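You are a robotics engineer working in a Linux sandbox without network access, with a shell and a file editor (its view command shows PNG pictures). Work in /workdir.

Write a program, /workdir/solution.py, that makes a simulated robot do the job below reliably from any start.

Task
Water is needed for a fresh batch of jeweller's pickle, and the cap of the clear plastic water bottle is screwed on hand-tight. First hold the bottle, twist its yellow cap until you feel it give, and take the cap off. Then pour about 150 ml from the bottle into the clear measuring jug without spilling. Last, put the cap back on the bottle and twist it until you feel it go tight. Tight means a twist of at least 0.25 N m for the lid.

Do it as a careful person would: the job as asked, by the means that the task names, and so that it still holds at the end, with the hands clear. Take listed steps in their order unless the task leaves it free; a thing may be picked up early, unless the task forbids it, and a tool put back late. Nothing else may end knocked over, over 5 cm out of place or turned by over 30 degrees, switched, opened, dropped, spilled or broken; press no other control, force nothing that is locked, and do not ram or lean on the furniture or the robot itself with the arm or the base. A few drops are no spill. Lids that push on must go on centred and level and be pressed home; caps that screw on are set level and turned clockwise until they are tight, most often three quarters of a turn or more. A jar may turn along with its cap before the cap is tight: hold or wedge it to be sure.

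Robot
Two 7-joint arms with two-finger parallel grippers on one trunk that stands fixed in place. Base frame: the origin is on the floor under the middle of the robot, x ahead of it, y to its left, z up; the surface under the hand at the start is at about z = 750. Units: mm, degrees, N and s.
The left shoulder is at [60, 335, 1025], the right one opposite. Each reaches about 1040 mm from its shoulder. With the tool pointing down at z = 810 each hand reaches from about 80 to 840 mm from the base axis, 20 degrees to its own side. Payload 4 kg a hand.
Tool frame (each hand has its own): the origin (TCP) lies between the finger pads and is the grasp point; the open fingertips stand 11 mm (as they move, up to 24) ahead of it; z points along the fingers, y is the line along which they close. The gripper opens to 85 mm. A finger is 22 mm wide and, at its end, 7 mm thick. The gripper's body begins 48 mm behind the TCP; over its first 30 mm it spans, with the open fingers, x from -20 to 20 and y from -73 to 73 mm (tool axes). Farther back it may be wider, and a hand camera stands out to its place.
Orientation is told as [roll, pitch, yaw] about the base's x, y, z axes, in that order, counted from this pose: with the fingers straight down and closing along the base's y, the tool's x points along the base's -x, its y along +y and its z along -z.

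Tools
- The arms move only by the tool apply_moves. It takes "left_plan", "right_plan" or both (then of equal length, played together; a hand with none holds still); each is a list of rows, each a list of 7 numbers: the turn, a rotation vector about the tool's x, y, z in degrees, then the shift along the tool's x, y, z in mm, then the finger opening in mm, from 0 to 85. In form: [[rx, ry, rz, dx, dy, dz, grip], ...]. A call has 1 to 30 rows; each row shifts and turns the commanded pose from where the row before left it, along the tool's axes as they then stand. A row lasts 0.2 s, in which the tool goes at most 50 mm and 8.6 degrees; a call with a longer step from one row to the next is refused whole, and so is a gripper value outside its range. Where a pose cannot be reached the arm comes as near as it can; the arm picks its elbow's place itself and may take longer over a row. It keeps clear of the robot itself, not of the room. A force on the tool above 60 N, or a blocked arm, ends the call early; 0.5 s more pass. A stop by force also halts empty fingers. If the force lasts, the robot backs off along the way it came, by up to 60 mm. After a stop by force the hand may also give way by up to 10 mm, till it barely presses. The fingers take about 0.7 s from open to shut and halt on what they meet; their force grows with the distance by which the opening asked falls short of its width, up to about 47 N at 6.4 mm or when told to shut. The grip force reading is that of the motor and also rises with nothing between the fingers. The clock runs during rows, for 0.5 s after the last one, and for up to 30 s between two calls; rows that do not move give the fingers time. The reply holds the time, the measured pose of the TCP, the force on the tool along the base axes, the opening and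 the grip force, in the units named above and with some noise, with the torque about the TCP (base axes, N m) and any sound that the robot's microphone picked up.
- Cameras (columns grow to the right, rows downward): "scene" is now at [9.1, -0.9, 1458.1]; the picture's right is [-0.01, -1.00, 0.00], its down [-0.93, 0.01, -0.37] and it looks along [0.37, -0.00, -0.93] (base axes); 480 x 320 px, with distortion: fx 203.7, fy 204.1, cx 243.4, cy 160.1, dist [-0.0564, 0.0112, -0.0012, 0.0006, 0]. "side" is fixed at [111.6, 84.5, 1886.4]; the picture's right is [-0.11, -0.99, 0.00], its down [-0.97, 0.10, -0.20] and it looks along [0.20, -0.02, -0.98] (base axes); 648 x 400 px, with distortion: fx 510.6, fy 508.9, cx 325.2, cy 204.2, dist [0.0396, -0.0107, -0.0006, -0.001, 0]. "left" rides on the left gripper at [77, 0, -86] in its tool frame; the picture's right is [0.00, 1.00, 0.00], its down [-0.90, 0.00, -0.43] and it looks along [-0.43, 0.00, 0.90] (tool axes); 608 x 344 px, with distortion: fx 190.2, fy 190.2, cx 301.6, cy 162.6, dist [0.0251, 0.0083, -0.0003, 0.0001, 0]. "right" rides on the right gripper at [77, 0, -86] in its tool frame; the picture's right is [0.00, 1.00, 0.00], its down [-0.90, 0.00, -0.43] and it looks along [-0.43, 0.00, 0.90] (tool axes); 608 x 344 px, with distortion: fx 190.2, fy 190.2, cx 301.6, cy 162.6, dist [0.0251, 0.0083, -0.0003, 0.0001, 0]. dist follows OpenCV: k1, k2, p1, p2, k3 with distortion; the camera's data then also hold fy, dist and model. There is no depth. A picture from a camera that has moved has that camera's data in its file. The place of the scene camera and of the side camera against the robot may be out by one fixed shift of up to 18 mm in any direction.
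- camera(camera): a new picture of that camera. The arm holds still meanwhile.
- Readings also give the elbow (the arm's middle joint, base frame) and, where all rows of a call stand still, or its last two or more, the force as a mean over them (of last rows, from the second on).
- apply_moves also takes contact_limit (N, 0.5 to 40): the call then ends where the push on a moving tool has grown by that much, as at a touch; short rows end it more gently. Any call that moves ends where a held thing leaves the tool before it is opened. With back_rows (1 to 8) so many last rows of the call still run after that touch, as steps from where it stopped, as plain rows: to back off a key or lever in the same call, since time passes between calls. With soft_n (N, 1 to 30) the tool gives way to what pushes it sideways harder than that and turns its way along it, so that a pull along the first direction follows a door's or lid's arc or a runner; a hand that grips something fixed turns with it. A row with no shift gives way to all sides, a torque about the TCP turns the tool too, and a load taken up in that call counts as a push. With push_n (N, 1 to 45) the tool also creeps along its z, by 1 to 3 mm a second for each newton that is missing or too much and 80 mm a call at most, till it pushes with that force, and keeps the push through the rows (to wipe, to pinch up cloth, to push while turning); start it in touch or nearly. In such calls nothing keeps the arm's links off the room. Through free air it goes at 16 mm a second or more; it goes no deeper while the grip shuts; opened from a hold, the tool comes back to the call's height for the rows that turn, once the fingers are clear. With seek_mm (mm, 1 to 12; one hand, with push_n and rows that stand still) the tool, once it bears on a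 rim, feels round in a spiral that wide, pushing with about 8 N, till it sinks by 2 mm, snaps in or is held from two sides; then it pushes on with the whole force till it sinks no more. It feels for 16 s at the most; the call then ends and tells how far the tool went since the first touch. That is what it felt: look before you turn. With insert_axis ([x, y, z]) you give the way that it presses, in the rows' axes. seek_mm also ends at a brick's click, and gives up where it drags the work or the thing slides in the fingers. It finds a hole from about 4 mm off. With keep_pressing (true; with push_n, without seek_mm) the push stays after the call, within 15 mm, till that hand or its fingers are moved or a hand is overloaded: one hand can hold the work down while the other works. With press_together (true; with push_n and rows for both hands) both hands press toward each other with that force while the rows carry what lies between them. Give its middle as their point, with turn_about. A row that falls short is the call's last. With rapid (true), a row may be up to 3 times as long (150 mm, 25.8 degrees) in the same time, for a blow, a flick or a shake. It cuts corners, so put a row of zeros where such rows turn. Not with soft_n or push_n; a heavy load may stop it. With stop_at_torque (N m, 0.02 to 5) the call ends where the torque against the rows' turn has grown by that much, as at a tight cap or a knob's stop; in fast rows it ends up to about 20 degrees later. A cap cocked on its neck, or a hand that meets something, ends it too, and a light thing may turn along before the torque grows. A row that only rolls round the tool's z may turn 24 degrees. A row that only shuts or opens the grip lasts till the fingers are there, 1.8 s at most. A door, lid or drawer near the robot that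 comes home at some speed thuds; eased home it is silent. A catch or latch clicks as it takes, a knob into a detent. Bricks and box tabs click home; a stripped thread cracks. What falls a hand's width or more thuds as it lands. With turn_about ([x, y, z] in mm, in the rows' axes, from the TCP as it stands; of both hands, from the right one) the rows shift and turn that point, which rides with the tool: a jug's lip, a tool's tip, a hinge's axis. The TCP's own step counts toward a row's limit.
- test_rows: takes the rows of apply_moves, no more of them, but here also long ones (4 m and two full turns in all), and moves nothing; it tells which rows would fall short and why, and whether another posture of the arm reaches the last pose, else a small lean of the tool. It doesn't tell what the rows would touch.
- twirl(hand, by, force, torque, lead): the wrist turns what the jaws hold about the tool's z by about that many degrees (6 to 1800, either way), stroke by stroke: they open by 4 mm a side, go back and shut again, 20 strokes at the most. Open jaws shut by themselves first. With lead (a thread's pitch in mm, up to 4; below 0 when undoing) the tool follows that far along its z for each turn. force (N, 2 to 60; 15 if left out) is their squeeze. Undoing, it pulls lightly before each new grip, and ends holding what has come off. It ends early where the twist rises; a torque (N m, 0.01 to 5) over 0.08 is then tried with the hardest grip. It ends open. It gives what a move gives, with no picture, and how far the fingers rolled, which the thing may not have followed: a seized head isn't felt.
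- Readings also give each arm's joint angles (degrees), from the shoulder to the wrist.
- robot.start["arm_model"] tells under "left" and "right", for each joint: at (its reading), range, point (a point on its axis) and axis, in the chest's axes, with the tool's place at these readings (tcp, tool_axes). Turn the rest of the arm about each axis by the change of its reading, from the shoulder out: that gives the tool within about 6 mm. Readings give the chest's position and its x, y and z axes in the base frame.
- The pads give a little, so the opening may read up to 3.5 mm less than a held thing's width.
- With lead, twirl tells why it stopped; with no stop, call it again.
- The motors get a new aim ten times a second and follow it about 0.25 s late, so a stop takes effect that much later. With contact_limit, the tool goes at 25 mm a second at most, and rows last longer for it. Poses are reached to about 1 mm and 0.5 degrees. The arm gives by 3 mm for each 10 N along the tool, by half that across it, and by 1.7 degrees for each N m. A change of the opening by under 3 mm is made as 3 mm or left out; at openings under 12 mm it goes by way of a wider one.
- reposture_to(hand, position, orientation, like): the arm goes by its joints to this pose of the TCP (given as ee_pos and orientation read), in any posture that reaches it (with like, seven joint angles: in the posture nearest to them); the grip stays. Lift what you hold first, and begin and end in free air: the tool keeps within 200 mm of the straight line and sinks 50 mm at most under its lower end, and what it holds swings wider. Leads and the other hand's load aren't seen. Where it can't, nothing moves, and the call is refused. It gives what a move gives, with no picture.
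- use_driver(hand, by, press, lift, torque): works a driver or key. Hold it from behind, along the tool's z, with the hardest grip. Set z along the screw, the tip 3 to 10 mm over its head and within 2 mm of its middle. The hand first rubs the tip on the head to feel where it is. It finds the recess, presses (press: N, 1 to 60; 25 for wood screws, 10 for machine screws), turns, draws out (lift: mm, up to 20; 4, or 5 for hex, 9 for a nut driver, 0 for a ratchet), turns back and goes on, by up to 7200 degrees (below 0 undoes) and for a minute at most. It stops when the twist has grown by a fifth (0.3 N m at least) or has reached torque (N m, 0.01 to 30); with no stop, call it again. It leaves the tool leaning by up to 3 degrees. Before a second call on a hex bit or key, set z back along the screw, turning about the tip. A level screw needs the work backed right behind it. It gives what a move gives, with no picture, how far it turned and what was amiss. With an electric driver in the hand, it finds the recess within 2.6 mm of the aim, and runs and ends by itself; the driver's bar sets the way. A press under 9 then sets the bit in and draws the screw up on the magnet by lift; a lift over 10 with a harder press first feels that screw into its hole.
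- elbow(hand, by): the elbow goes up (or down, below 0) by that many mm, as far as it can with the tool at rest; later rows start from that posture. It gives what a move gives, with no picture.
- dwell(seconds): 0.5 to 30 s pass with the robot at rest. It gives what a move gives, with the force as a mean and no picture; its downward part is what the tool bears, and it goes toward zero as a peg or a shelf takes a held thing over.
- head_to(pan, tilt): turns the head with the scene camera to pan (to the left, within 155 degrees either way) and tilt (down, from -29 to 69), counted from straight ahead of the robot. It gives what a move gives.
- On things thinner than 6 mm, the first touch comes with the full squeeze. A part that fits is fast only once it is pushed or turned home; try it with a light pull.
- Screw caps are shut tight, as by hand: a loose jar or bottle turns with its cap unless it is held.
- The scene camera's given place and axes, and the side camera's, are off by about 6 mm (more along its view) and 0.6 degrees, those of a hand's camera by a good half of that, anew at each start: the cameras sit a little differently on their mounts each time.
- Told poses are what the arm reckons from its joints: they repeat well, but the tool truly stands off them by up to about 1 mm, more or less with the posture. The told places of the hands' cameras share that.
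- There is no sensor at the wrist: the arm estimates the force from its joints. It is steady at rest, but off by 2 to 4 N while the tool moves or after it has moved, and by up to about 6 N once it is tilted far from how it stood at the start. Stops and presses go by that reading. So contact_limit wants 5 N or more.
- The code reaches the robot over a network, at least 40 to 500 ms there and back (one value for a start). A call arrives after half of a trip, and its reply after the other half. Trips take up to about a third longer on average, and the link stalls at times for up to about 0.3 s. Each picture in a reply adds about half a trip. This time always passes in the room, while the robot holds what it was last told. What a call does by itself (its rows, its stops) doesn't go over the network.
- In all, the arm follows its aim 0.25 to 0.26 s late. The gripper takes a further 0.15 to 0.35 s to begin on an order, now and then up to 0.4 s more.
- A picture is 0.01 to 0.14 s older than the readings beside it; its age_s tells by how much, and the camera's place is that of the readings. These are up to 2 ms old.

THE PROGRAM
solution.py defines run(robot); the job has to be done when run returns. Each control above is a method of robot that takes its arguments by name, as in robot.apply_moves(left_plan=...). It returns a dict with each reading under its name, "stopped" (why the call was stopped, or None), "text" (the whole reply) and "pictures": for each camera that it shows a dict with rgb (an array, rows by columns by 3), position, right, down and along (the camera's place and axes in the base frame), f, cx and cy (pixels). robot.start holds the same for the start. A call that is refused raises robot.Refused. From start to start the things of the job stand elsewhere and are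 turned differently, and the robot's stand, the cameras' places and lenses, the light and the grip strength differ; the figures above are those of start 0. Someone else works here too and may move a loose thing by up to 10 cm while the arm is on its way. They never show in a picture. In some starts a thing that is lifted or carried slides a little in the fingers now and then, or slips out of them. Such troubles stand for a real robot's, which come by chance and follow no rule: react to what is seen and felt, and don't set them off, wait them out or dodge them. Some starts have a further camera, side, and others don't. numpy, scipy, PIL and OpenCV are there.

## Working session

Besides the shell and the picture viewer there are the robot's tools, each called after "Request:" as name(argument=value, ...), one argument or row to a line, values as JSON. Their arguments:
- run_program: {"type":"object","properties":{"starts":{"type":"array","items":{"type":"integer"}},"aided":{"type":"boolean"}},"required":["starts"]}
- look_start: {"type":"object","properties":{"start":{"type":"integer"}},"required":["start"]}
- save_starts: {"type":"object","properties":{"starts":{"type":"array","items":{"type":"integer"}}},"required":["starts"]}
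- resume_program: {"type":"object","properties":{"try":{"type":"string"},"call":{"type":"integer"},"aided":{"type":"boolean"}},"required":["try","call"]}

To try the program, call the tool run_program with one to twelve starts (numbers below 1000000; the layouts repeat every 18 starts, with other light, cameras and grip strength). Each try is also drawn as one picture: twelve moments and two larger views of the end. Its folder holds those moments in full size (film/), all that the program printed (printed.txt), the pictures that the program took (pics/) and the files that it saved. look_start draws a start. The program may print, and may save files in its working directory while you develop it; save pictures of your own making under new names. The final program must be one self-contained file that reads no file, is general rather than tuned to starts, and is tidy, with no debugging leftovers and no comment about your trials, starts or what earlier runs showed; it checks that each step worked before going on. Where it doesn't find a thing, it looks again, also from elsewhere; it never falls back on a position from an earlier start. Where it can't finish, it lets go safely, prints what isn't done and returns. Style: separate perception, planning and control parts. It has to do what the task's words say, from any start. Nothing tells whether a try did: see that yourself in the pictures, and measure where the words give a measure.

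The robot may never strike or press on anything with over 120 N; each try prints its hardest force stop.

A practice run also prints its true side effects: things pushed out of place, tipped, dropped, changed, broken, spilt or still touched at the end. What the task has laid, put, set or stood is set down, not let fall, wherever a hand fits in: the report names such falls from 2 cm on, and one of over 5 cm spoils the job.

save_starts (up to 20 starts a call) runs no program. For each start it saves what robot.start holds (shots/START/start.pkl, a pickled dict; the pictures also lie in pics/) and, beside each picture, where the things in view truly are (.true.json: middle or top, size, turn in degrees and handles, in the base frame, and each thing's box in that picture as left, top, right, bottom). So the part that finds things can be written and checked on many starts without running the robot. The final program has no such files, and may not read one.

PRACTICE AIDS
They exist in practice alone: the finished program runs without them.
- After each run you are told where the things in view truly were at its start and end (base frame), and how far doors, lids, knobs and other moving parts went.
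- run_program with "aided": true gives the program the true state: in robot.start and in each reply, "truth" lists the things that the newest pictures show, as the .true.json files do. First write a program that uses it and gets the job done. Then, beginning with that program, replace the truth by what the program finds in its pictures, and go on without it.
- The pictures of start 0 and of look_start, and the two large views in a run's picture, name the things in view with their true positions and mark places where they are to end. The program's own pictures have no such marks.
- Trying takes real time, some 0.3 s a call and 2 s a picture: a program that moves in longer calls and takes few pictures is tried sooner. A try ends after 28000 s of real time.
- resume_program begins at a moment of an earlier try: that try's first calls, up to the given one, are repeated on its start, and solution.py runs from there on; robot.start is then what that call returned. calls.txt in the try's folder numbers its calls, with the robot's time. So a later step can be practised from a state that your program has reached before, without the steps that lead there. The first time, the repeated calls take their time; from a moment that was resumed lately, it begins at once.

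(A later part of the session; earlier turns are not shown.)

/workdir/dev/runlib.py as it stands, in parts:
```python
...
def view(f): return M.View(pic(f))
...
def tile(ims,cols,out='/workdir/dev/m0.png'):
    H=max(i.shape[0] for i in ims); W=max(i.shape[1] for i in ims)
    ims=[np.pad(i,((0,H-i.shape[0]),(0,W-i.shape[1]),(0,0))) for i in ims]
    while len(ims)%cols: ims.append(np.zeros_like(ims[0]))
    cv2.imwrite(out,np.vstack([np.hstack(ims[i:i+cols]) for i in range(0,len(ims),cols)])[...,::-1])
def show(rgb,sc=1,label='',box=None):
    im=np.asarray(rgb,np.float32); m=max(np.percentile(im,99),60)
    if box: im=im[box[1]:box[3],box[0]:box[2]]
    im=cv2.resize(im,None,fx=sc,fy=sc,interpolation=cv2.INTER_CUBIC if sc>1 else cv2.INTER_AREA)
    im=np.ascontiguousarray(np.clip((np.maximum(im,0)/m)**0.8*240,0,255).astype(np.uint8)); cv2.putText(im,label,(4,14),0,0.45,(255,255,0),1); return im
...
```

View /workdir/dev/m0.png

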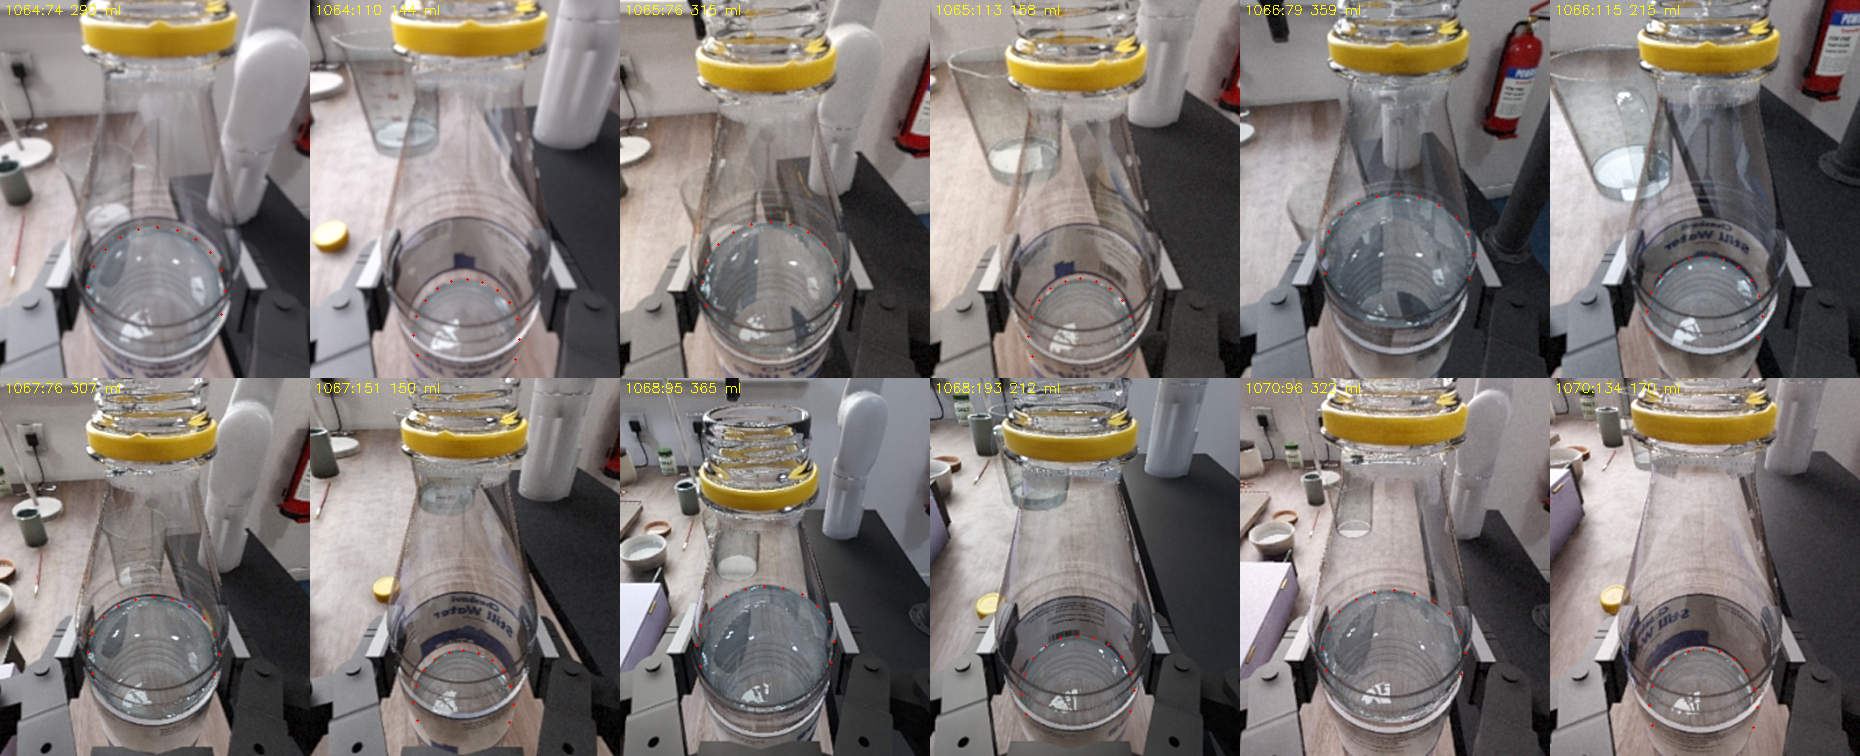

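```bash
cd /workdir/dev; sed -n 122,140p ../runs/040_start1067/calls.txt | awk '{printf "%s:%s:%s  ",$1,$2,$4}'; echo; ls ../runs/040_start1067/film; python3 - <<'E'
from lv2 import *
ims=[]
for d in sorted(glob.glob('/workdir/runs/040_*')):
    im=cv2.imread(d+'/film.png')[400:600,970:1270,::-1].copy()
    im=cv2.resize(im,None,fx=1.3,fy=1.3,interpolation=cv2.INTER_CUBIC)
    cv2.putText(im,d[-4:],(300,20),0,0.6,(255,255,0),2); ims.append(im)
d='/workdir/runs/040_start1067/pics/'
for n in (160,167,178,187):
    ims.append(cv2.resize(show(view(d+'%d_right.png'%n).rgb,1,'1067:%d'%n),(390,260)))
tile(ims,4,'/workdir/dev/m2.png')
E
```

```text
122:263.0:camera  123:268.0:reposture_to  124:268.1:camera  125:275.8:reposture_to  126:275.9:camera  127:283.6:reposture_to  128:283.7:camera  129:291.2:reposture_to  130:291.4:camera  131:298.9:reposture_to  132:302.8:apply_moves  133:307.8:apply_moves  134:309.3:apply_moves  135:310.6:apply_moves  136:310.7:camera  137:315.6:apply_moves  138:317.1:apply_moves  139:318.4:apply_moves  140:320.3:reposture_to  
00_0s.png
01_21s.png
02_47s.png
03_72s.png
04_98s.png
05_129s.png
06_157s.png
07_199s.png
08_249s.png
09_316s.png
10_375s.png
11_447s.png
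```

View /workdir/dev/m1.png

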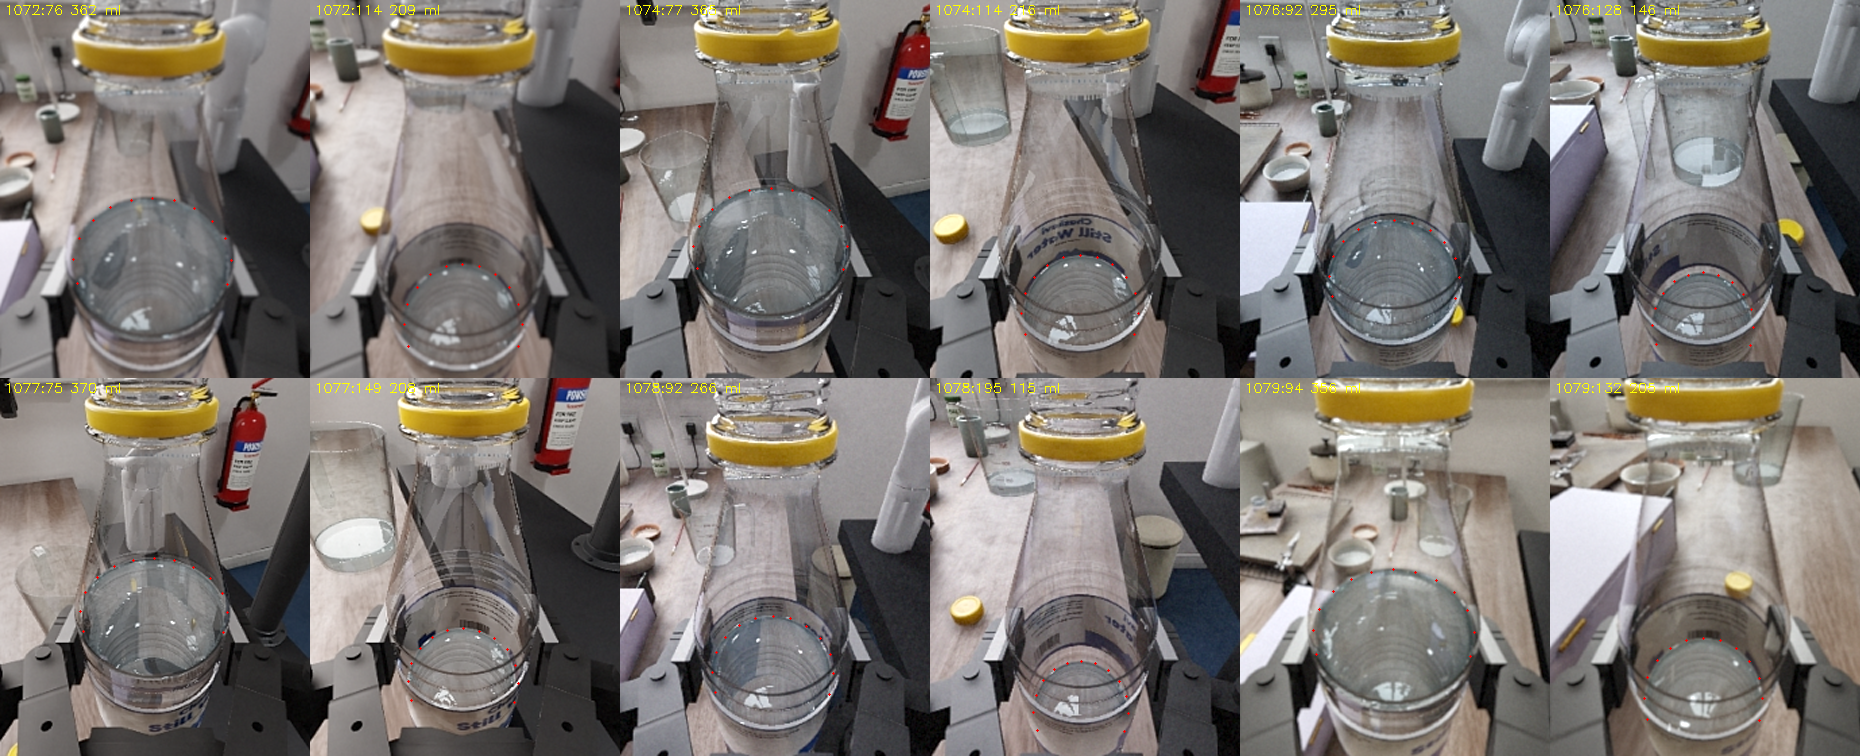

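View /workdir/dev/m2.png

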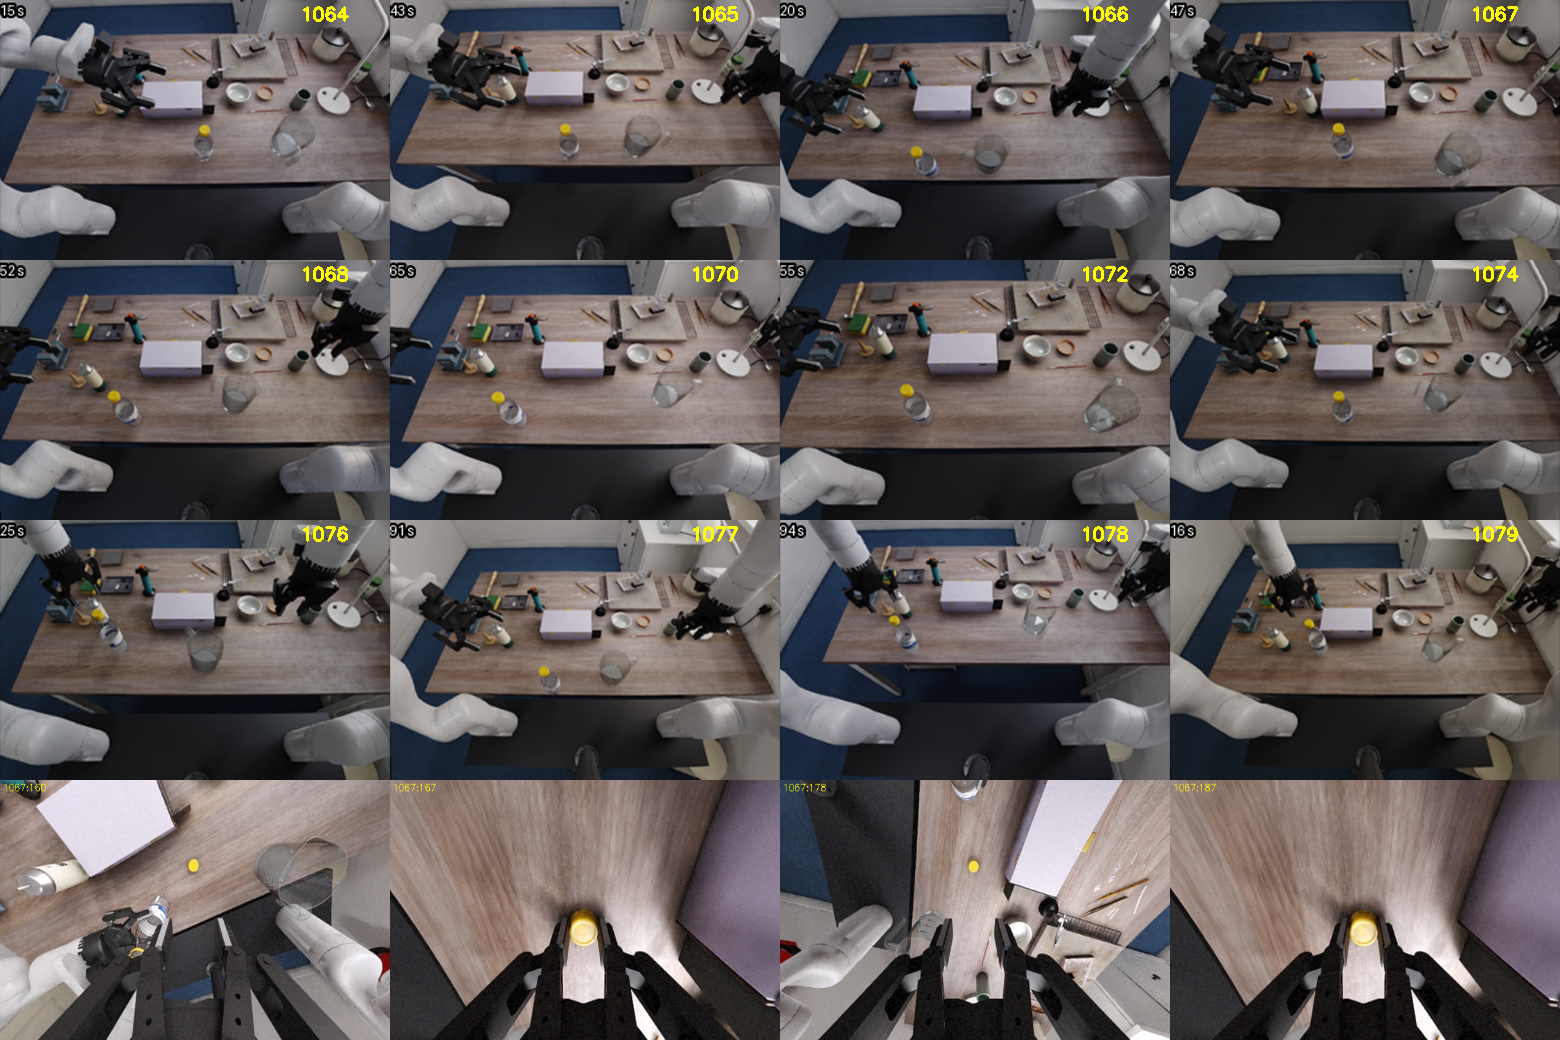

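Request:
run_program(
  starts=[1059,1061,1080,1081,1083,1085,1087,1089,1091,1093,1095,1096],
  aided=false,
)

```text
start 1059: the program ran to its end; ended at 387 s after 182 calls; force stops 0; side effects: none; picture: runs/041_start1059/film.png
truly, at the start (base frame, mm): water bottle middle [212.0, 148.0, 856.0], turned -155.0 degrees; measuring jug middle [271.0, -121.0, 822.0], turned -69.0 degrees; lid middle [212.0, 148.0, 960.0], turned -155.0 degrees; lilac case lid middle [522.0, 104.0, 822.0], turned to -0.0 degrees (shut 0.0, open 105.0); steel heat shield middle [539.0, -45.0, 785.0], turned 90.0 degrees; butane can middle [430.0, 400.0, 833.0], turned 90.0 degrees; lilac case middle [521.0, 104.0, 784.0], turned 90.0 degrees; third hand swivel middle [640.0, -71.0, 818.0], turned to 0.0 degrees (shut -80.0, open 80.0); quench bowl middle [555.0, -175.0, 773.0], turned 90.0 degrees; third hand arm middle [660.0, -101.0, 818.0], turned to 0.0 degrees (shut -25.0, open 50.0); torch igniter button middle [665.0, 275.0, 897.0], slid to -0.0 (shut 0.0, open 5.0); third hand jaw middle [670.0, -139.0, 826.0], turned to -0.0 degrees (shut 0.0, open 10.0); torch gas knob middle [665.0, 300.0, 875.0], turned to 0.0 degrees (shut 0.0, open 120.0); third hand stand middle [640.0, -71.0, 781.0], turned 90.0 degrees; flux brush middle [484.0, -289.0, 753.0], turned 94.0 degrees
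truly, at the end (base frame, mm): water bottle middle [200.0, 118.0, 856.0], turned -158.0 degrees; measuring jug middle [271.0, -121.0, 822.0], turned -69.0 degrees; lid middle [200.0, 118.0, 960.0], turned -36.0 degrees; flux brush middle [484.0, -289.0, 753.0], turned 94.0 degrees; brush pot middle [510.0, -430.0, 792.0], turned 90.0 degrees; butane can middle [430.0, 400.0, 833.0], turned 90.0 degrees; flux dish middle [570.0, -300.0, 760.0], turned 90.0 degrees; quench bowl middle [555.0, -175.0, 773.0], turned 90.0 degrees; lilac case lid middle [522.0, 104.0, 822.0], turned to -0.0 degrees (shut 0.0, open 105.0)
truly, parts that move: lilac case lid turns from 0 (shut) to 105 (open) degrees: -0 at the start, -0 to -0 on the way, -0 at the end; third hand swivel turns from -80 (shut) to 80 (open) degrees: 0 at the start, 0 to 0 on the way, 0 at the end; third hand arm turns from -25 (shut) to 50 (open) degrees: 0 at the start, 0 to 0 on the way, 0 at the end; torch igniter button slides from 0 (shut) to 5 (open) mm: -0 at the start, -0 to -0 on the way, -0 at the end; third hand jaw turns from 0 (shut) to 10 (open) degrees: -0 at the start, -0 to -0 on the way, -0 at the end; torch gas knob turns from 0 (shut) to 120 (open) degrees: 0 at the start, 0 to 0 on the way, 0 at the end
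Poured about 149 ml.
The cap went tight after 276 degrees.

start 1061: the program ran to its end; ended at 446 s after 191 calls; force stops 0; side effects: none; picture: runs/041_start1061/film.png
truly, at the start (base frame, mm): water bottle middle [392.0, 223.0, 856.0], turned -104.0 degrees; measuring jug middle [376.0, -318.0, 822.0], turned -94.0 degrees; lid middle [392.0, 223.0, 960.0], turned -104.0 degrees; butane can middle [404.0, 400.0, 833.0], turned 90.0 degrees; torch igniter button middle [665.0, 275.0, 897.0], slid to -0.0 (shut 0.0, open 5.0); torch gas knob middle [665.0, 300.0, 875.0], turned to 0.0 degrees (shut 0.0, open 120.0); lilac case lid middle [522.0, 104.0, 822.0], turned to -0.0 degrees (shut 0.0, open 105.0); steel heat shield middle [539.0, -45.0, 785.0], turned 90.0 degrees
truly, at the end (base frame, mm): water bottle middle [372.0, 191.0, 856.0], turned -122.0 degrees; measuring jug middle [376.0, -318.0, 822.0], turned -94.0 degrees; lid middle [372.0, 191.0, 960.0], turned -45.0 degrees; bench lamp middle [610.0, -526.0, 985.0], turned 90.0 degrees; brush pot middle [510.0, -430.0, 792.0], turned 90.0 degrees; butane can middle [404.0, 400.0, 833.0], turned 90.0 degrees; lamp button middle [564.0, -566.0, 776.0], slid to -0.0 (shut 0.0, open 3.0); torch igniter button middle [665.0, 275.0, 897.0], slid to -0.0 (shut 0.0, open 5.0); flux brush middle [484.0, -289.0, 753.0], turned 94.0 degrees; lilac case lid middle [522.0, 104.0, 822.0], turned to -0.0 degrees (shut 0.0, open 105.0); torch gas knob middle [665.0, 300.0, 875.0], turned to 0.0 degrees (shut 0.0, open 120.0); flux dish middle [570.0, -300.0, 760.0], turned 90.0 degrees; ring cone middle [424.0, 500.0, 789.0], turned 90.0 degrees; lilac case middle [521.0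, 104.0, 784.0], turned 90.0 degrees; bench lamp plug middle [550.0, -868.0, 900.0], turned -180.0 degrees; butane blowtorch middle [665.0, 260.0, 821.0], turned 90.0 degrees
truly, parts that move: torch igniter button slides from 0 (shut) to 5 (open) mm: -0 at the start, -0 to -0 on the way, -0 at the end; torch gas knob turns from 0 (shut) to 120 (open) degrees: 0 at the start, 0 to 0 on the way, 0 at the end; lilac case lid turns from 0 (shut) to 105 (open) degrees: -0 at the start, -0 to -0 on the way, -0 at the end; third hand jaw turns from 0 (shut) to 10 (open) degrees: -0 at the start, -0 to -0 on the way, -0 at the end; third hand arm turns from -25 (shut) to 50 (open) degrees: 0 at the start, 0 to 0 on the way, 0 at the end; third hand swivel turns from -80 (shut) to 80 (open) degrees: 0 at the start, 0 to 0 on the way, 0 at the end; lamp button slides from 0 (shut) to 3 (open) mm: -0 at the start, -0 to -0 on the way, -0 at the end
Poured about 156 ml.
The cap went tight after 273 degrees.

start 1080: the program ran to its end; ended at 423 s after 164 calls; force stops 0; side effects: none; picture: runs/041_start1080/film.png
truly, at the start (base frame, mm): water bottle middle [392.0, 246.0, 856.0], turned 14.0 degrees; measuring jug middle [388.0, -236.0, 822.0], turned -81.0 degrees; lid middle [392.0, 246.0, 960.0], turned 14.0 degrees; lilac case lid middle [672.0, 53.0, 822.0], turned to -0.0 degrees (shut 0.0, open 105.0)
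truly, at the end (base frame, mm): water bottle middle [392.0, 247.0, 856.0], turned 13.0 degrees; measuring jug middle [388.0, -236.0, 822.0], turned -81.0 degrees; lid middle [392.0, 247.0, 960.0], turned 165.0 degrees; butane can middle [677.0, 350.0, 833.0], turned 90.0 degrees; brush pot middle [660.0, -480.0, 792.0], turned 90.0 degrees; lilac case lid middle [672.0, 53.0, 822.0], turned to -0.0 degrees (shut 0.0, open 105.0); flux brush middle [634.0, -339.0, 753.0], turned 94.0 degrees; lilac case middle [672.0, 53.0, 784.0], turned 90.0 degrees
truly, parts that move: lilac case lid turns from 0 (shut) to 105 (open) degrees: -0 at the start, -0 to -0 on the way, -0 at the end; torch igniter button slides from 0 (shut) to 5 (open) mm: -0 at the start, -0 to -0 on the way, -0 at the end; torch gas knob turns from 0 (shut) to 120 (open) degrees: 0 at the start, 0 to 0 on the way, 0 at the end; third hand swivel turns from -80 (shut) to 80 (open) degrees: 0 at the start, 0 to 0 on the way, 0 at the end; third hand arm turns from -25 (shut) to 50 (open) degrees: 0 at the start, 0 to 0 on the way, 0 at the end; third hand jaw turns from 0 (shut) to 10 (open) degrees: -0 at the start, -0 to -0 on the way, -0 at the end
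Poured about 148 ml.
The cap went tight after 277 degrees.

start 1081: the program ran to its end; ended at 401 s after 165 calls; force stops 0; side effects: none; picture: runs/041_start1081/film.png
truly, at the start (base frame, mm): water bottle middle [216.0, 108.0, 856.0], turned 80.0 degrees; measuring jug middle [335.0, -232.0, 822.0], turned -131.0 degrees; lid middle [216.0, 108.0, 960.0], turned 80.0 degrees; butane can middle [422.0, 350.0, 833.0], turned 90.0 degrees; torch igniter button middle [665.0, 225.0, 897.0], slid to -0.0 (shut 0.0, open 5.0); torch gas knob middle [665.0, 250.0, 875.0], turned to 0.0 degrees (shut 0.0, open 120.0); lilac case lid middle [522.0, 53.0, 822.0], turned to -0.0 degrees (shut 0.0, open 105.0); butane blowtorch middle [665.0, 209.0, 821.0], turned 90.0 degrees; lilac case middle [522.0, 53.0, 784.0], turned 90.0 degrees; steel heat shield middle [539.0, -95.0, 785.0], turned 90.0 degrees; ring cone middle [442.0, 450.0, 789.0], turned 90.0 degrees
truly, at the end (base frame, mm): water bottle middle [216.0, 107.0, 856.0], turned 75.0 degrees; measuring jug middle [335.0, -232.0, 822.0], turned -130.0 degrees; lid middle [216.0, 107.0, 960.0], turned -175.0 degrees; brush pot middle [510.0, -480.0, 792.0], turned 90.0 degrees; flux brush middle [484.0, -339.0, 753.0], turned 94.0 degrees; bench lamp middle [610.0, -576.0, 985.0], turned 90.0 degrees; lilac case lid middle [522.0, 53.0, 822.0], turned to -0.0 degrees (shut 0.0, open 105.0); butane can middle [422.0, 350.0, 833.0], turned 90.0 degrees; flux dish middle [570.0, -350.0, 760.0], turned 90.0 degrees; lilac case middle [522.0, 53.0, 784.0], turned 90.0 degrees; quench bowl middle [555.0, -225.0, 773.0], turned 90.0 degrees; steel heat shield middle [539.0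, -95.0, 785.0], turned 90.0 degrees
truly, parts that move: torch igniter button slides from 0 (shut) to 5 (open) mm: -0 at the start, -0 to -0 on the way, -0 at the end; torch gas knob turns from 0 (shut) to 120 (open) degrees: 0 at the start, 0 to 0 on the way, 0 at the end; lilac case lid turns from 0 (shut) to 105 (open) degrees: -0 at the start, -0 to -0 on the way, -0 at the end; third hand swivel turns from -80 (shut) to 80 (open) degrees: 0 at the start, 0 to 0 on the way, 0 at the end; third hand jaw turns from 0 (shut) to 10 (open) degrees: -0 at the start, -0 to -0 on the way, -0 at the end; third hand arm turns from -25 (shut) to 50 (open) degrees: 0 at the start, 0 to 0 on the way, 0 at the end; lamp button slides from 0 (shut) to 3 (open) mm: -0 at the start, -0 to -0 on the way, -0 at the end
Poured about 158 ml.
The cap went tight after 276 degrees.

start 1083: the program ran to its end; ended at 317 s after 135 calls; force stops 0; side effects: none; picture: runs/041_start1083/film.png
truly, at the start (base frame, mm): water bottle middle [274.0, 76.0, 856.0], turned -170.0 degrees; measuring jug middle [306.0, -196.0, 822.0], turned -98.0 degrees; lid middle [274.0, 76.0, 960.0], turned -170.0 degrees; flux brush middle [534.0, -239.0, 753.0], turned 94.0 degrees; quench bowl middle [605.0, -125.0, 773.0], turned 90.0 degrees; brush pot middle [560.0, -380.0, 792.0], turned 90.0 degrees; flux dish middle [620.0, -250.0, 760.0], turned 90.0 degrees; steel heat shield middle [588.0, 5.0, 785.0], turned 90.0 degrees; third hand jaw middle [720.0, -89.0, 826.0], turned to -0.0 degrees (shut 0.0, open 10.0); third hand swivel middle [690.0, -21.0, 818.0], turned to 0.0 degrees (shut -80.0, open 80.0); third hand arm middle [710.0, -51.0, 818.0], turned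 to 0.0 degrees (shut -25.0, open 50.0); lilac case lid middle [572.0, 154.0, 822.0], turned to -0.0 degrees (shut 0.0, open 105.0)
truly, at the end (base frame, mm): water bottle middle [274.0, 76.0, 856.0], turned -176.0 degrees; measuring jug middle [306.0, -196.0, 822.0], turned -98.0 degrees; lid middle [274.0, 76.0, 960.0], turned -65.0 degrees; brush pot middle [560.0, -380.0, 792.0], turned 90.0 degrees; lilac case lid middle [572.0, 154.0, 822.0], turned to -0.0 degrees (shut 0.0, open 105.0); bench lamp middle [660.0, -476.0, 985.0], turned 90.0 degrees; flux brush middle [534.0, -239.0, 753.0], turned 94.0 degrees; butane can middle [530.0, 353.0, 833.0], turned 90.0 degrees
truly, parts that move: third hand jaw turns from 0 (shut) to 10 (open) degrees: -0 at the start, -0 to -0 on the way, -0 at the end; third hand swivel turns from -80 (shut) to 80 (open) degrees: 0 at the start, 0 to 0 on the way, 0 at the end; third hand arm turns from -25 (shut) to 50 (open) degrees: 0 at the start, 0 to 0 on the way, 0 at the end; lilac case lid turns from 0 (shut) to 105 (open) degrees: -0 at the start, -0 to -0 on the way, -0 at the end; lamp button slides from 0 (shut) to 3 (open) mm: -0 at the start, -0 to -0 on the way, -0 at the end
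Poured about 156 ml.
The cap went tight after 277 degrees.

start 1085: the program ran to its end; ended at 325 s after 134 calls; force stops 0; side effects: none; picture: runs/041_start1085/film.png
truly, at the start (base frame, mm): water bottle middle [294.0, 76.0, 856.0], turned -20.0 degrees; measuring jug middle [246.0, -288.0, 822.0], turned 176.0 degrees; lid middle [294.0, 76.0, 960.0], turned -20.0 degrees; butane can middle [480.0, 220.0, 833.0], turned 90.0 degrees; torch igniter button middle [665.0, 225.0, 897.0], slid to -0.0 (shut 0.0, open 5.0); lilac case lid middle [522.0, 53.0, 822.0], turned to -0.0 degrees (shut 0.0, open 105.0); torch gas knob middle [665.0, 250.0, 875.0], turned to 0.0 degrees (shut 0.0, open 120.0); lilac case middle [522.0, 53.0, 784.0], turned 90.0 degrees; butane blowtorch middle [665.0, 209.0, 821.0], turned 90.0 degrees; ring cone middle [500.0, 320.0, 789.0], turned 90.0 degrees; steel heat shield middle [539.0, -95.0, 785.0], turned 90.0 degrees; third hand swivel middle [640.0, -121.0, 818.0], turned to 0.0 degrees (shut -80.0, open 80.0); quench bowl middle [555.0, -225.0, 773.0], turned 90.0 degrees
truly, at the end (base frame, mm): water bottle middle [294.0, 75.0, 856.0], turned -25.0 degrees; measuring jug middle [246.0, -288.0, 822.0], turned 176.0 degrees; lid middle [294.0, 75.0, 960.0], turned 130.0 degrees; butane can middle [480.0, 220.0, 833.0], turned 90.0 degrees; brush pot middle [510.0, -480.0, 792.0], turned 90.0 degrees; lilac case lid middle [522.0, 53.0, 822.0], turned to -0.0 degrees (shut 0.0, open 105.0); bench lamp middle [610.0, -576.0, 985.0], turned 90.0 degrees; flux brush middle [484.0, -339.0, 753.0], turned 94.0 degrees; ring cone middle [500.0, 320.0, 789.0], turned 90.0 degrees; lilac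 case middle [522.0, 53.0, 784.0], turned 90.0 degrees
truly, parts that move: torch igniter button slides from 0 (shut) to 5 (open) mm: -0 at the start, -0 to -0 on the way, -0 at the end; lilac case lid turns from 0 (shut) to 105 (open) degrees: -0 at the start, -0 to -0 on the way, -0 at the end; torch gas knob turns from 0 (shut) to 120 (open) degrees: 0 at the start, 0 to 0 on the way, 0 at the end; third hand swivel turns from -80 (shut) to 80 (open) degrees: 0 at the start, 0 to 0 on the way, 0 at the end; third hand arm turns from -25 (shut) to 50 (open) degrees: 0 at the start, 0 to 0 on the way, 0 at the end; third hand jaw turns from 0 (shut) to 10 (open) degrees: -0 at the start, -0 to -0 on the way, -0 at the end; lamp button slides from 0 (shut) to 3 (open) mm: -0 at the start, -0 to -0 on the way, -0 at the end
Poured about 153 ml.
The cap went tight after 278 degrees.

start 1087: the program ran to its end; ended at 384 s after 169 calls; force stops 0; side effects: none; picture: runs/041_start1087/film.png
truly, at the start (base frame, mm): water bottle middle [292.0, 209.0, 856.0], turned -15.0 degrees; measuring jug middle [263.0, -270.0, 822.0], turned -116.0 degrees; butane can middle [480.0, 354.0, 833.0], turned 90.0 degrees; lid middle [292.0, 209.0, 960.0], turned -15.0 degrees; torch igniter button middle [665.0, 325.0, 897.0], slid to -0.0 (shut 0.0, open 5.0); torch gas knob middle [665.0, 350.0, 875.0], turned to 0.0 degrees (shut 0.0, open 120.0); ring cone middle [500.0, 454.0, 789.0], turned 90.0 degrees; butane blowtorch middle [665.0, 309.0, 821.0], turned 90.0 degrees; steel heat shield middle [539.0, 5.0, 785.0], turned 90.0 degrees; lilac case lid middle [522.0, 153.0, 822.0], turned to -0.0 degrees (shut 0.0, open 105.0); quench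 bowl middle [555.0, -125.0, 773.0], turned 90.0 degrees; third hand swivel middle [640.0, -21.0, 818.0], turned to 0.0 degrees (shut -80.0, open 80.0); wide silver ring middle [690.0, 430.0, 760.0], turned 90.0 degrees; silver ingot middle [690.0, 480.0, 760.0], turned 170.0 degrees; lilac case middle [522.0, 153.0, 784.0], turned 90.0 degrees; third hand arm middle [660.0, -51.0, 818.0], turned to 0.0 degrees (shut -25.0, open 50.0)
truly, at the end (base frame, mm): water bottle middle [290.0, 217.0, 856.0], turned -17.0 degrees; measuring jug middle [263.0, -270.0, 822.0], turned -116.0 degrees; lid middle [290.0, 217.0, 960.0], turned 96.0 degrees; butane can middle [480.0, 354.0, 833.0], turned 90.0 degrees; bench lamp middle [610.0, -476.0, 985.0], turned 90.0 degrees; brush pot middle [510.0, -380.0, 792.0], turned 90.0 degrees; lilac case lid middle [522.0, 153.0, 822.0], turned to -0.0 degrees (shut 0.0, open 105.0); lamp button middle [564.0, -516.0, 776.0], slid to -0.0 (shut 0.0, open 3.0); flux brush middle [484.0, -239.0, 753.0], turned 94.0 degrees; ring cone middle [500.0, 454.0, 789.0], turned 90.0 degrees; torch igniter button middle [665.0, 325.0, 897.0], slid to -0.0 (shut 0.0, open 5.0)
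truly, parts that move: torch igniter button slides from 0 (shut) to 5 (open) mm: -0 at the start, -0 to -0 on the way, -0 at the end; torch gas knob turns from 0 (shut) to 120 (open) degrees: 0 at the start, 0 to 0 on the way, 0 at the end; lilac case lid turns from 0 (shut) to 105 (open) degrees: -0 at the start, -0 to -0 on the way, -0 at the end; third hand swivel turns from -80 (shut) to 80 (open) degrees: 0 at the start, 0 to 0 on the way, 0 at the end; third hand arm turns from -25 (shut) to 50 (open) degrees: 0 at the start, 0 to 0 on the way, 0 at the end; vice jaw slides from 0 (shut) to 38 (open) mm: 0 at the start, 0 to 0 on the way, 0 at the end; lamp button slides from 0 (shut) to 3 (open) mm: -0 at the start, -0 to -0 on the way, -0 at the end; third hand jaw turns from 0 (shut) to 10 (open) degrees: -0 at the start, -0 to -0 on the way, -0 at the end
Poured about 153 ml.
The cap went tight after 279 degrees.

start 1089: the program ran to its end; ended at 497 s after 217 calls; force stops 0; side effects: none; picture: runs/041_start1089/film.png
truly, at the start (base frame, mm): water bottle middle [384.0, 240.0, 856.0], turned 34.0 degrees; measuring jug middle [263.0, -344.0, 822.0], turned 20.0 degrees; lid middle [384.0, 240.0, 960.0], turned 34.0 degrees; butane can middle [405.0, 400.0, 833.0], turned 90.0 degrees; torch igniter button middle [665.0, 275.0, 897.0], slid to -0.0 (shut 0.0, open 5.0); torch gas knob middle [665.0, 300.0, 875.0], turned to 0.0 degrees (shut 0.0, open 120.0); steel heat shield middle [539.0, -45.0, 785.0], turned 90.0 degrees; lilac case lid middle [522.0, 104.0, 822.0], turned to -0.0 degrees (shut 0.0, open 105.0); ring cone middle [425.0, 500.0, 789.0], turned 90.0 degrees; third hand swivel middle [640.0, -71.0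, 818.0], turned to 0.0 degrees (shut -80.0, open 80.0); lilac case middle [521.0, 104.0, 784.0], turned 90.0 degrees; quench bowl middle [555.0, -175.0, 773.0], turned 90.0 degrees; butane blowtorch middle [665.0, 260.0, 821.0], turned 90.0 degrees; vice jaw middle [574.0, 640.0, 803.0], slid to 0.0 (shut 0.0, open 38.0); third hand arm middle [660.0, -101.0, 818.0], turned to 0.0 degrees (shut -25.0, open 50.0); third hand jaw middle [670.0, -139.0, 826.0], turned to -0.0 degrees (shut 0.0, open 10.0)
truly, at the end (base frame, mm): water bottle middle [384.0, 240.0, 856.0], turned 28.0 degrees; measuring jug middle [263.0, -344.0, 822.0], turned 20.0 degrees; lid middle [384.0, 240.0, 960.0], turned 133.0 degrees; butane can middle [405.0, 400.0, 833.0], turned 90.0 degrees; lilac case lid middle [522.0, 104.0, 822.0], turned to -0.0 degrees (shut 0.0, open 105.0); torch igniter button middle [665.0, 275.0, 897.0], slid to -0.0 (shut 0.0, open 5.0); torch gas knob middle [665.0, 300.0, 875.0], turned to 0.0 degrees (shut 0.0, open 120.0); lilac case middle [521.0, 104.0, 784.0], turned 90.0 degrees; butane blowtorch middle [665.0, 260.0, 821.0], turned 90.0 degrees; bench lamp middle [610.0, -526.0, 985.0], turned 90.0 degrees; brush pot middle [510.0, -430.0, 792.0], turned 90.0 degrees; ring cone middle [425.0, 500.0, 789.0], turned 90.0 degrees; steel heat shield middle [539.0, -45.0, 785.0], turned 90.0 degrees; lamp button middle [564.0, -566.0, 776.0], slid to -0.0 (shut 0.0, open 3.0); wide silver ring middle [690.0, 380.0, 760.0], turned 90.0 degrees
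truly, parts that move: torch igniter button slides from 0 (shut) to 5 (open) mm: -0 at the start, -0 to -0 on the way, -0 at the end; torch gas knob turns from 0 (shut) to 120 (open) degrees: 0 at the start, 0 to 0 on the way, 0 at the end; lilac case lid turns from 0 (shut) to 105 (open) degrees: -0 at the start, -0 to -0 on the way, -0 at the end; third hand swivel turns from -80 (shut) to 80 (open) degrees: 0 at the start, 0 to 0 on the way, 0 at the end; vice jaw slides from 0 (shut) to 38 (open) mm: 0 at the start, 0 to 0 on the way, 0 at the end; third hand arm turns from -25 (shut) to 50 (open) degrees: 0 at the start, 0 to 0 on the way, 0 at the end; third hand jaw turns from 0 (shut) to 10 (open) degrees: -0 at the start, -0 to -0 on the way, -0 at the end; lamp button slides from 0 (shut) to 3 (open) mm: -0 at the start, -0 to -0 on the way, -0 at the end
Poured about 151 ml.
The cap went tight after 276 degrees.

start 1091: the program ran to its end; ended at 349 s after 149 calls; force stops 0; side effects: none; picture: runs/041_start1091/film.png
truly, at the start (base frame, mm): water bottle middle [433.0, 112.0, 856.0], turned 22.0 degrees; measuring jug middle [353.0, -286.0, 822.0], turned 151.0 degrees; lid middle [433.0, 112.0, 960.0], turned 22.0 degrees; steel heat shield middle [589.0, -45.0, 785.0], turned 90.0 degrees; quench bowl middle [605.0, -175.0, 773.0], turned 90.0 degrees; third hand swivel middle [690.0, -71.0, 818.0], turned to 0.0 degrees (shut -80.0, open 80.0); lilac case lid middle [572.0, 104.0, 822.0], turned to -0.0 degrees (shut 0.0, open 105.0); third hand arm middle [710.0, -101.0, 818.0], turned to 0.0 degrees (shut -25.0, open 50.0); third hand jaw middle [720.0, -139.0, 826.0], turned to -0.0 degrees (shut 0.0, open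 10.0); flux brush middle [534.0, -289.0, 753.0], turned 94.0 degrees; flux dish middle [620.0, -300.0, 760.0], turned 90.0 degrees; lilac case middle [571.0, 104.0, 784.0], turned 90.0 degrees; third hand stand middle [690.0, -71.0, 781.0], turned 90.0 degrees
truly, at the end (base frame, mm): water bottle middle [421.0, 110.0, 856.0], turned 25.0 degrees; measuring jug middle [353.0, -286.0, 822.0], turned 151.0 degrees; lid middle [421.0, 110.0, 960.0], turned 171.0 degrees; bench lamp middle [660.0, -526.0, 985.0], turned 90.0 degrees; brush pot middle [560.0, -430.0, 792.0], turned 90.0 degrees; butane can middle [456.0, 400.0, 833.0], turned 90.0 degrees; lilac case lid middle [572.0, 104.0, 822.0], turned to -0.0 degrees (shut 0.0, open 105.0); torch igniter button middle [715.0, 275.0, 897.0], slid to -0.0 (shut 0.0, open 5.0); lilac case middle [571.0, 104.0, 784.0], turned 90.0 degrees; torch gas knob middle [715.0, 300.0, 875.0], turned to 0.0 degrees (shut 0.0, open 120.0); flux brush middle [534.0, -289.0, 753.0], turned 94.0 degrees
truly, parts that move: third hand swivel turns from -80 (shut) to 80 (open) degrees: 0 at the start, 0 to 0 on the way, 0 at the end; lilac case lid turns from 0 (shut) to 105 (open) degrees: -0 at the start, -0 to -0 on the way, -0 at the end; third hand arm turns from -25 (shut) to 50 (open) degrees: 0 at the start, 0 to 0 on the way, 0 at the end; third hand jaw turns from 0 (shut) to 10 (open) degrees: -0 at the start, -0 to -0 on the way, -0 at the end; lamp button slides from 0 (shut) to 3 (open) mm: -0 at the start, -0 to -0 on the way, -0 at the end; torch igniter button slides from 0 (shut) to 5 (open) mm: -0 at the start, -0 to -0 on the way, -0 at the end; torch gas knob turns from 0 (shut) to 120 (open) degrees: 0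 at the start, 0 to 0 on the way, 0 at the end
Poured about 151 ml.
The cap went tight after 276 degrees.

start 1093: the program ran to its end; ended at 313 s after 129 calls; force stops 0; side effects: none; picture: runs/041_start1093/film.png
truly, at the start (base frame, mm): water bottle middle [398.0, 84.0, 856.0], turned -70.0 degrees; measuring jug middle [385.0, -107.0, 822.0], turned -52.0 degrees; lid middle [398.0, 84.0, 960.0], turned -70.0 degrees; torch igniter button middle [715.0, 225.0, 897.0], slid to -0.0 (shut 0.0, open 5.0); lilac case lid middle [572.0, 53.0, 822.0], turned to -0.0 degrees (shut 0.0, open 105.0); butane can middle [620.0, 350.0, 833.0], turned 90.0 degrees; torch gas knob middle [715.0, 250.0, 875.0], turned to 0.0 degrees (shut 0.0, open 120.0)
truly, at the end (base frame, mm): water bottle middle [399.0, 83.0, 856.0], turned -75.0 degrees; measuring jug middle [385.0, -107.0, 822.0], turned -52.0 degrees; lid middle [399.0, 83.0, 960.0], turned 26.0 degrees; flux brush middle [534.0, -339.0, 753.0], turned 94.0 degrees; lilac case lid middle [572.0, 53.0, 822.0], turned to -0.0 degrees (shut 0.0, open 105.0); quench bowl middle [605.0, -225.0, 773.0], turned 90.0 degrees; brush pot middle [560.0, -480.0, 792.0], turned 90.0 degrees; flux dish middle [620.0, -350.0, 760.0], turned 90.0 degrees; steel heat shield middle [589.0, -95.0, 785.0], turned 90.0 degrees; butane can middle [620.0, 350.0, 833.0], turned 90.0 degrees; torch gas knob middle [715.0, 250.0, 875.0], turned to 0.0 degrees (shut 0.0, open 120.0); lilac case middle [572.0, 53.0, 784.0], turned 90.0 degrees; third hand jaw middle [720.0, -189.0, 826.0], turned to -0.0 degrees (shut 0.0, open 10.0); third hand swivel middle [690.0, -121.0, 818.0], turned to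 0.0 degrees (shut -80.0, open 80.0); third hand arm middle [710.0, -151.0, 818.0], turned to 0.0 degrees (shut -25.0, open 50.0); butane blowtorch middle [715.0, 209.0, 821.0], turned 90.0 degrees
truly, parts that move: torch igniter button slides from 0 (shut) to 5 (open) mm: -0 at the start, -0 to -0 on the way, -0 at the end; lilac case lid turns from 0 (shut) to 105 (open) degrees: -0 at the start, -0 to -0 on the way, -0 at the end; torch gas knob turns from 0 (shut) to 120 (open) degrees: 0 at the start, 0 to 0 on the way, 0 at the end; third hand swivel turns from -80 (shut) to 80 (open) degrees: 0 at the start, 0 to 0 on the way, 0 at the end; third hand arm turns from -25 (shut) to 50 (open) degrees: 0 at the start, 0 to 0 on the way, 0 at the end; third hand jaw turns from 0 (shut) to 10 (open) degrees: -0 at the start, -0 to -0 on the way, -0 at the end; brass tweezers arm turns from 0 (shut) to 4 (open) degrees: -0 at the start, -0 to -0 on the way, -0 at the end
Poured about 149 ml.
The cap went tight after 275 degrees.

start 1095: the program ran to its end; ended at 354 s after 135 calls; force stops 0; side effects: none; picture: runs/041_start1095/film.png
truly, at the start (base frame, mm): water bottle middle [212.0, 148.0, 856.0], turned -155.0 degrees; measuring jug middle [271.0, -121.0, 822.0], turned -70.0 degrees; butane can middle [430.0, 400.0, 833.0], turned 90.0 degrees; lid middle [212.0, 148.0, 960.0], turned -155.0 degrees; ring cone middle [450.0, 500.0, 789.0], turned 90.0 degrees; torch igniter button middle [665.0, 275.0, 897.0], slid to -0.0 (shut 0.0, open 5.0); torch gas knob middle [665.0, 300.0, 875.0], turned to 0.0 degrees (shut 0.0, open 120.0); lilac case lid middle [522.0, 103.0, 822.0], turned to -0.0 degrees (shut 0.0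, open 105.0); vice jaw middle [574.0, 640.0, 803.0], slid to 0.0 (shut 0.0, open 38.0); steel heat shield middle [539.0, -45.0, 785.0], turned 90.0 degrees; butane blowtorch middle [665.0, 259.0, 821.0], turned 90.0 degrees; lilac case middle [522.0, 103.0, 784.0], turned 90.0 degrees; silver ingot middle [690.0, 430.0, 760.0], turned 170.0 degrees; vice crank middle [649.0, 657.0, 797.0], turned to 0.0 degrees (shut 0.0, open 3420.0); silver disc middle [687.0, 475.0, 755.0], turned 90.0 degrees; third hand swivel middle [640.0, -71.0, 818.0], turned to 0.0 degrees (shut -80.0, open 80.0)
truly, at the end (base frame, mm): water bottle middle [211.0, 146.0, 856.0], turned -157.0 degrees; measuring jug middle [271.0, -121.0, 822.0], turned -70.0 degrees; lid middle [211.0, 146.0, 960.0], turned -35.0 degrees; flux brush middle [484.0, -289.0, 753.0], turned 94.0 degrees; butane can middle [430.0, 400.0, 833.0], turned 90.0 degrees; brush pot middle [510.0, -430.0, 792.0], turned 90.0 degrees; flux dish middle [570.0, -300.0, 760.0], turned 90.0 degrees; quench bowl middle [555.0, -175.0, 773.0], turned 90.0 degrees; lilac case lid middle [522.0, 103.0, 822.0], turned to -0.0 degrees (shut 0.0, open 105.0)
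truly, parts that move: torch igniter button slides from 0 (shut) to 5 (open) mm: -0 at the start, -0 to -0 on the way, -0 at the end; torch gas knob turns from 0 (shut) to 120 (open) degrees: 0 at the start, 0 to 0 on the way, 0 at the end; lilac case lid turns from 0 (shut) to 105 (open) degrees: -0 at the start, -0 to -0 on the way, -0 at the end; vice jaw slides from 0 (shut) to 38 (open) mm: 0 at the start, 0 to 0 on the way, 0 at the end; vice crank turns from 0 (shut) to 3420 (open) degrees: 0 at the start, 0 to 0 on the way, 0 at the end; third hand swivel turns from -80 (shut) to 80 (open) degrees: 0 at the start, 0 to 0 on the way, 0 at the end; third hand arm turns from -25 (shut) to 50 (open) degrees: 0 at the start, 0 to 0 on the way, 0 at the end; third hand jaw turns from 0 (shut) to 10 (open) degrees: -0 at the start, -0 to -0 on the way, -0 at the end
Poured about 158 ml.
The cap went tight after 276 degrees.

start 1096: the program ran to its end; ended at 428 s after 198 calls; force stops 0; side effects: none; picture: runs/041_start1096/film.png
truly, at the start (base frame, mm): water bottle middle [396.0, 290.0, 856.0], turned -86.0 degrees; measuring jug middle [505.0, -262.0, 822.0], turned -178.0 degrees; lid middle [396.0, 290.0, 960.0], turned -86.0 degrees; lilac case lid middle [672.0, 54.0, 822.0], turned to -0.0 degrees (shut 0.0, open 105.0); steel heat shield middle [689.0, -95.0, 785.0], turned 90.0 degrees; lilac case middle [671.0, 54.0, 784.0], turned 90.0 degrees; butane can middle [583.0, 350.0, 833.0], turned 90.0 degrees
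truly, at the end (base frame, mm): water bottle middle [396.0, 290.0, 856.0], turned -78.0 degrees; measuring jug middle [505.0, -262.0, 822.0], turned -178.0 degrees; lid middle [396.0, 290.0, 960.0], turned 60.0 degrees; butane can middle [583.0, 350.0, 833.0], turned 90.0 degrees; ring cone middle [603.0, 450.0, 789.0], turned 90.0 degrees; brush pot middle [660.0, -480.0, 792.0], turned 90.0 degrees; flux brush middle [635.0, -339.0, 753.0], turned 94.0 degrees; lilac case lid middle [672.0, 54.0, 822.0], turned to -0.0 degrees (shut 0.0, open 105.0); bench lamp middle [760.0, -576.0, 985.0], turned 90.0 degrees
truly, parts that move: lilac case lid turns from 0 (shut) to 105 (open) degrees: -0 at the start, -0 to -0 on the way, -0 at the end; third hand jaw turns from 0 (shut) to 10 (open) degrees: -0 at the start, -0 to -0 on the way, -0 at the end; third hand swivel turns from -80 (shut) to 80 (open) degrees: 0 at the start, 0 to 0 on the way, 0 at the end; third hand arm turns from -25 (shut) to 50 (open) degrees: 0 at the start, 0 to 0 on the way, 0 at the end; torch igniter button slides from 0 (shut) to 5 (open) mm: -0 at the start, -0 to -0 on the way, -0 at the end; torch gas knob turns from 0 (shut) to 120 (open) degrees: 0 at the start, 0 to 0 on the way, 0 at the end
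Poured about 151 ml.
The cap went tight after 277 degrees.
```

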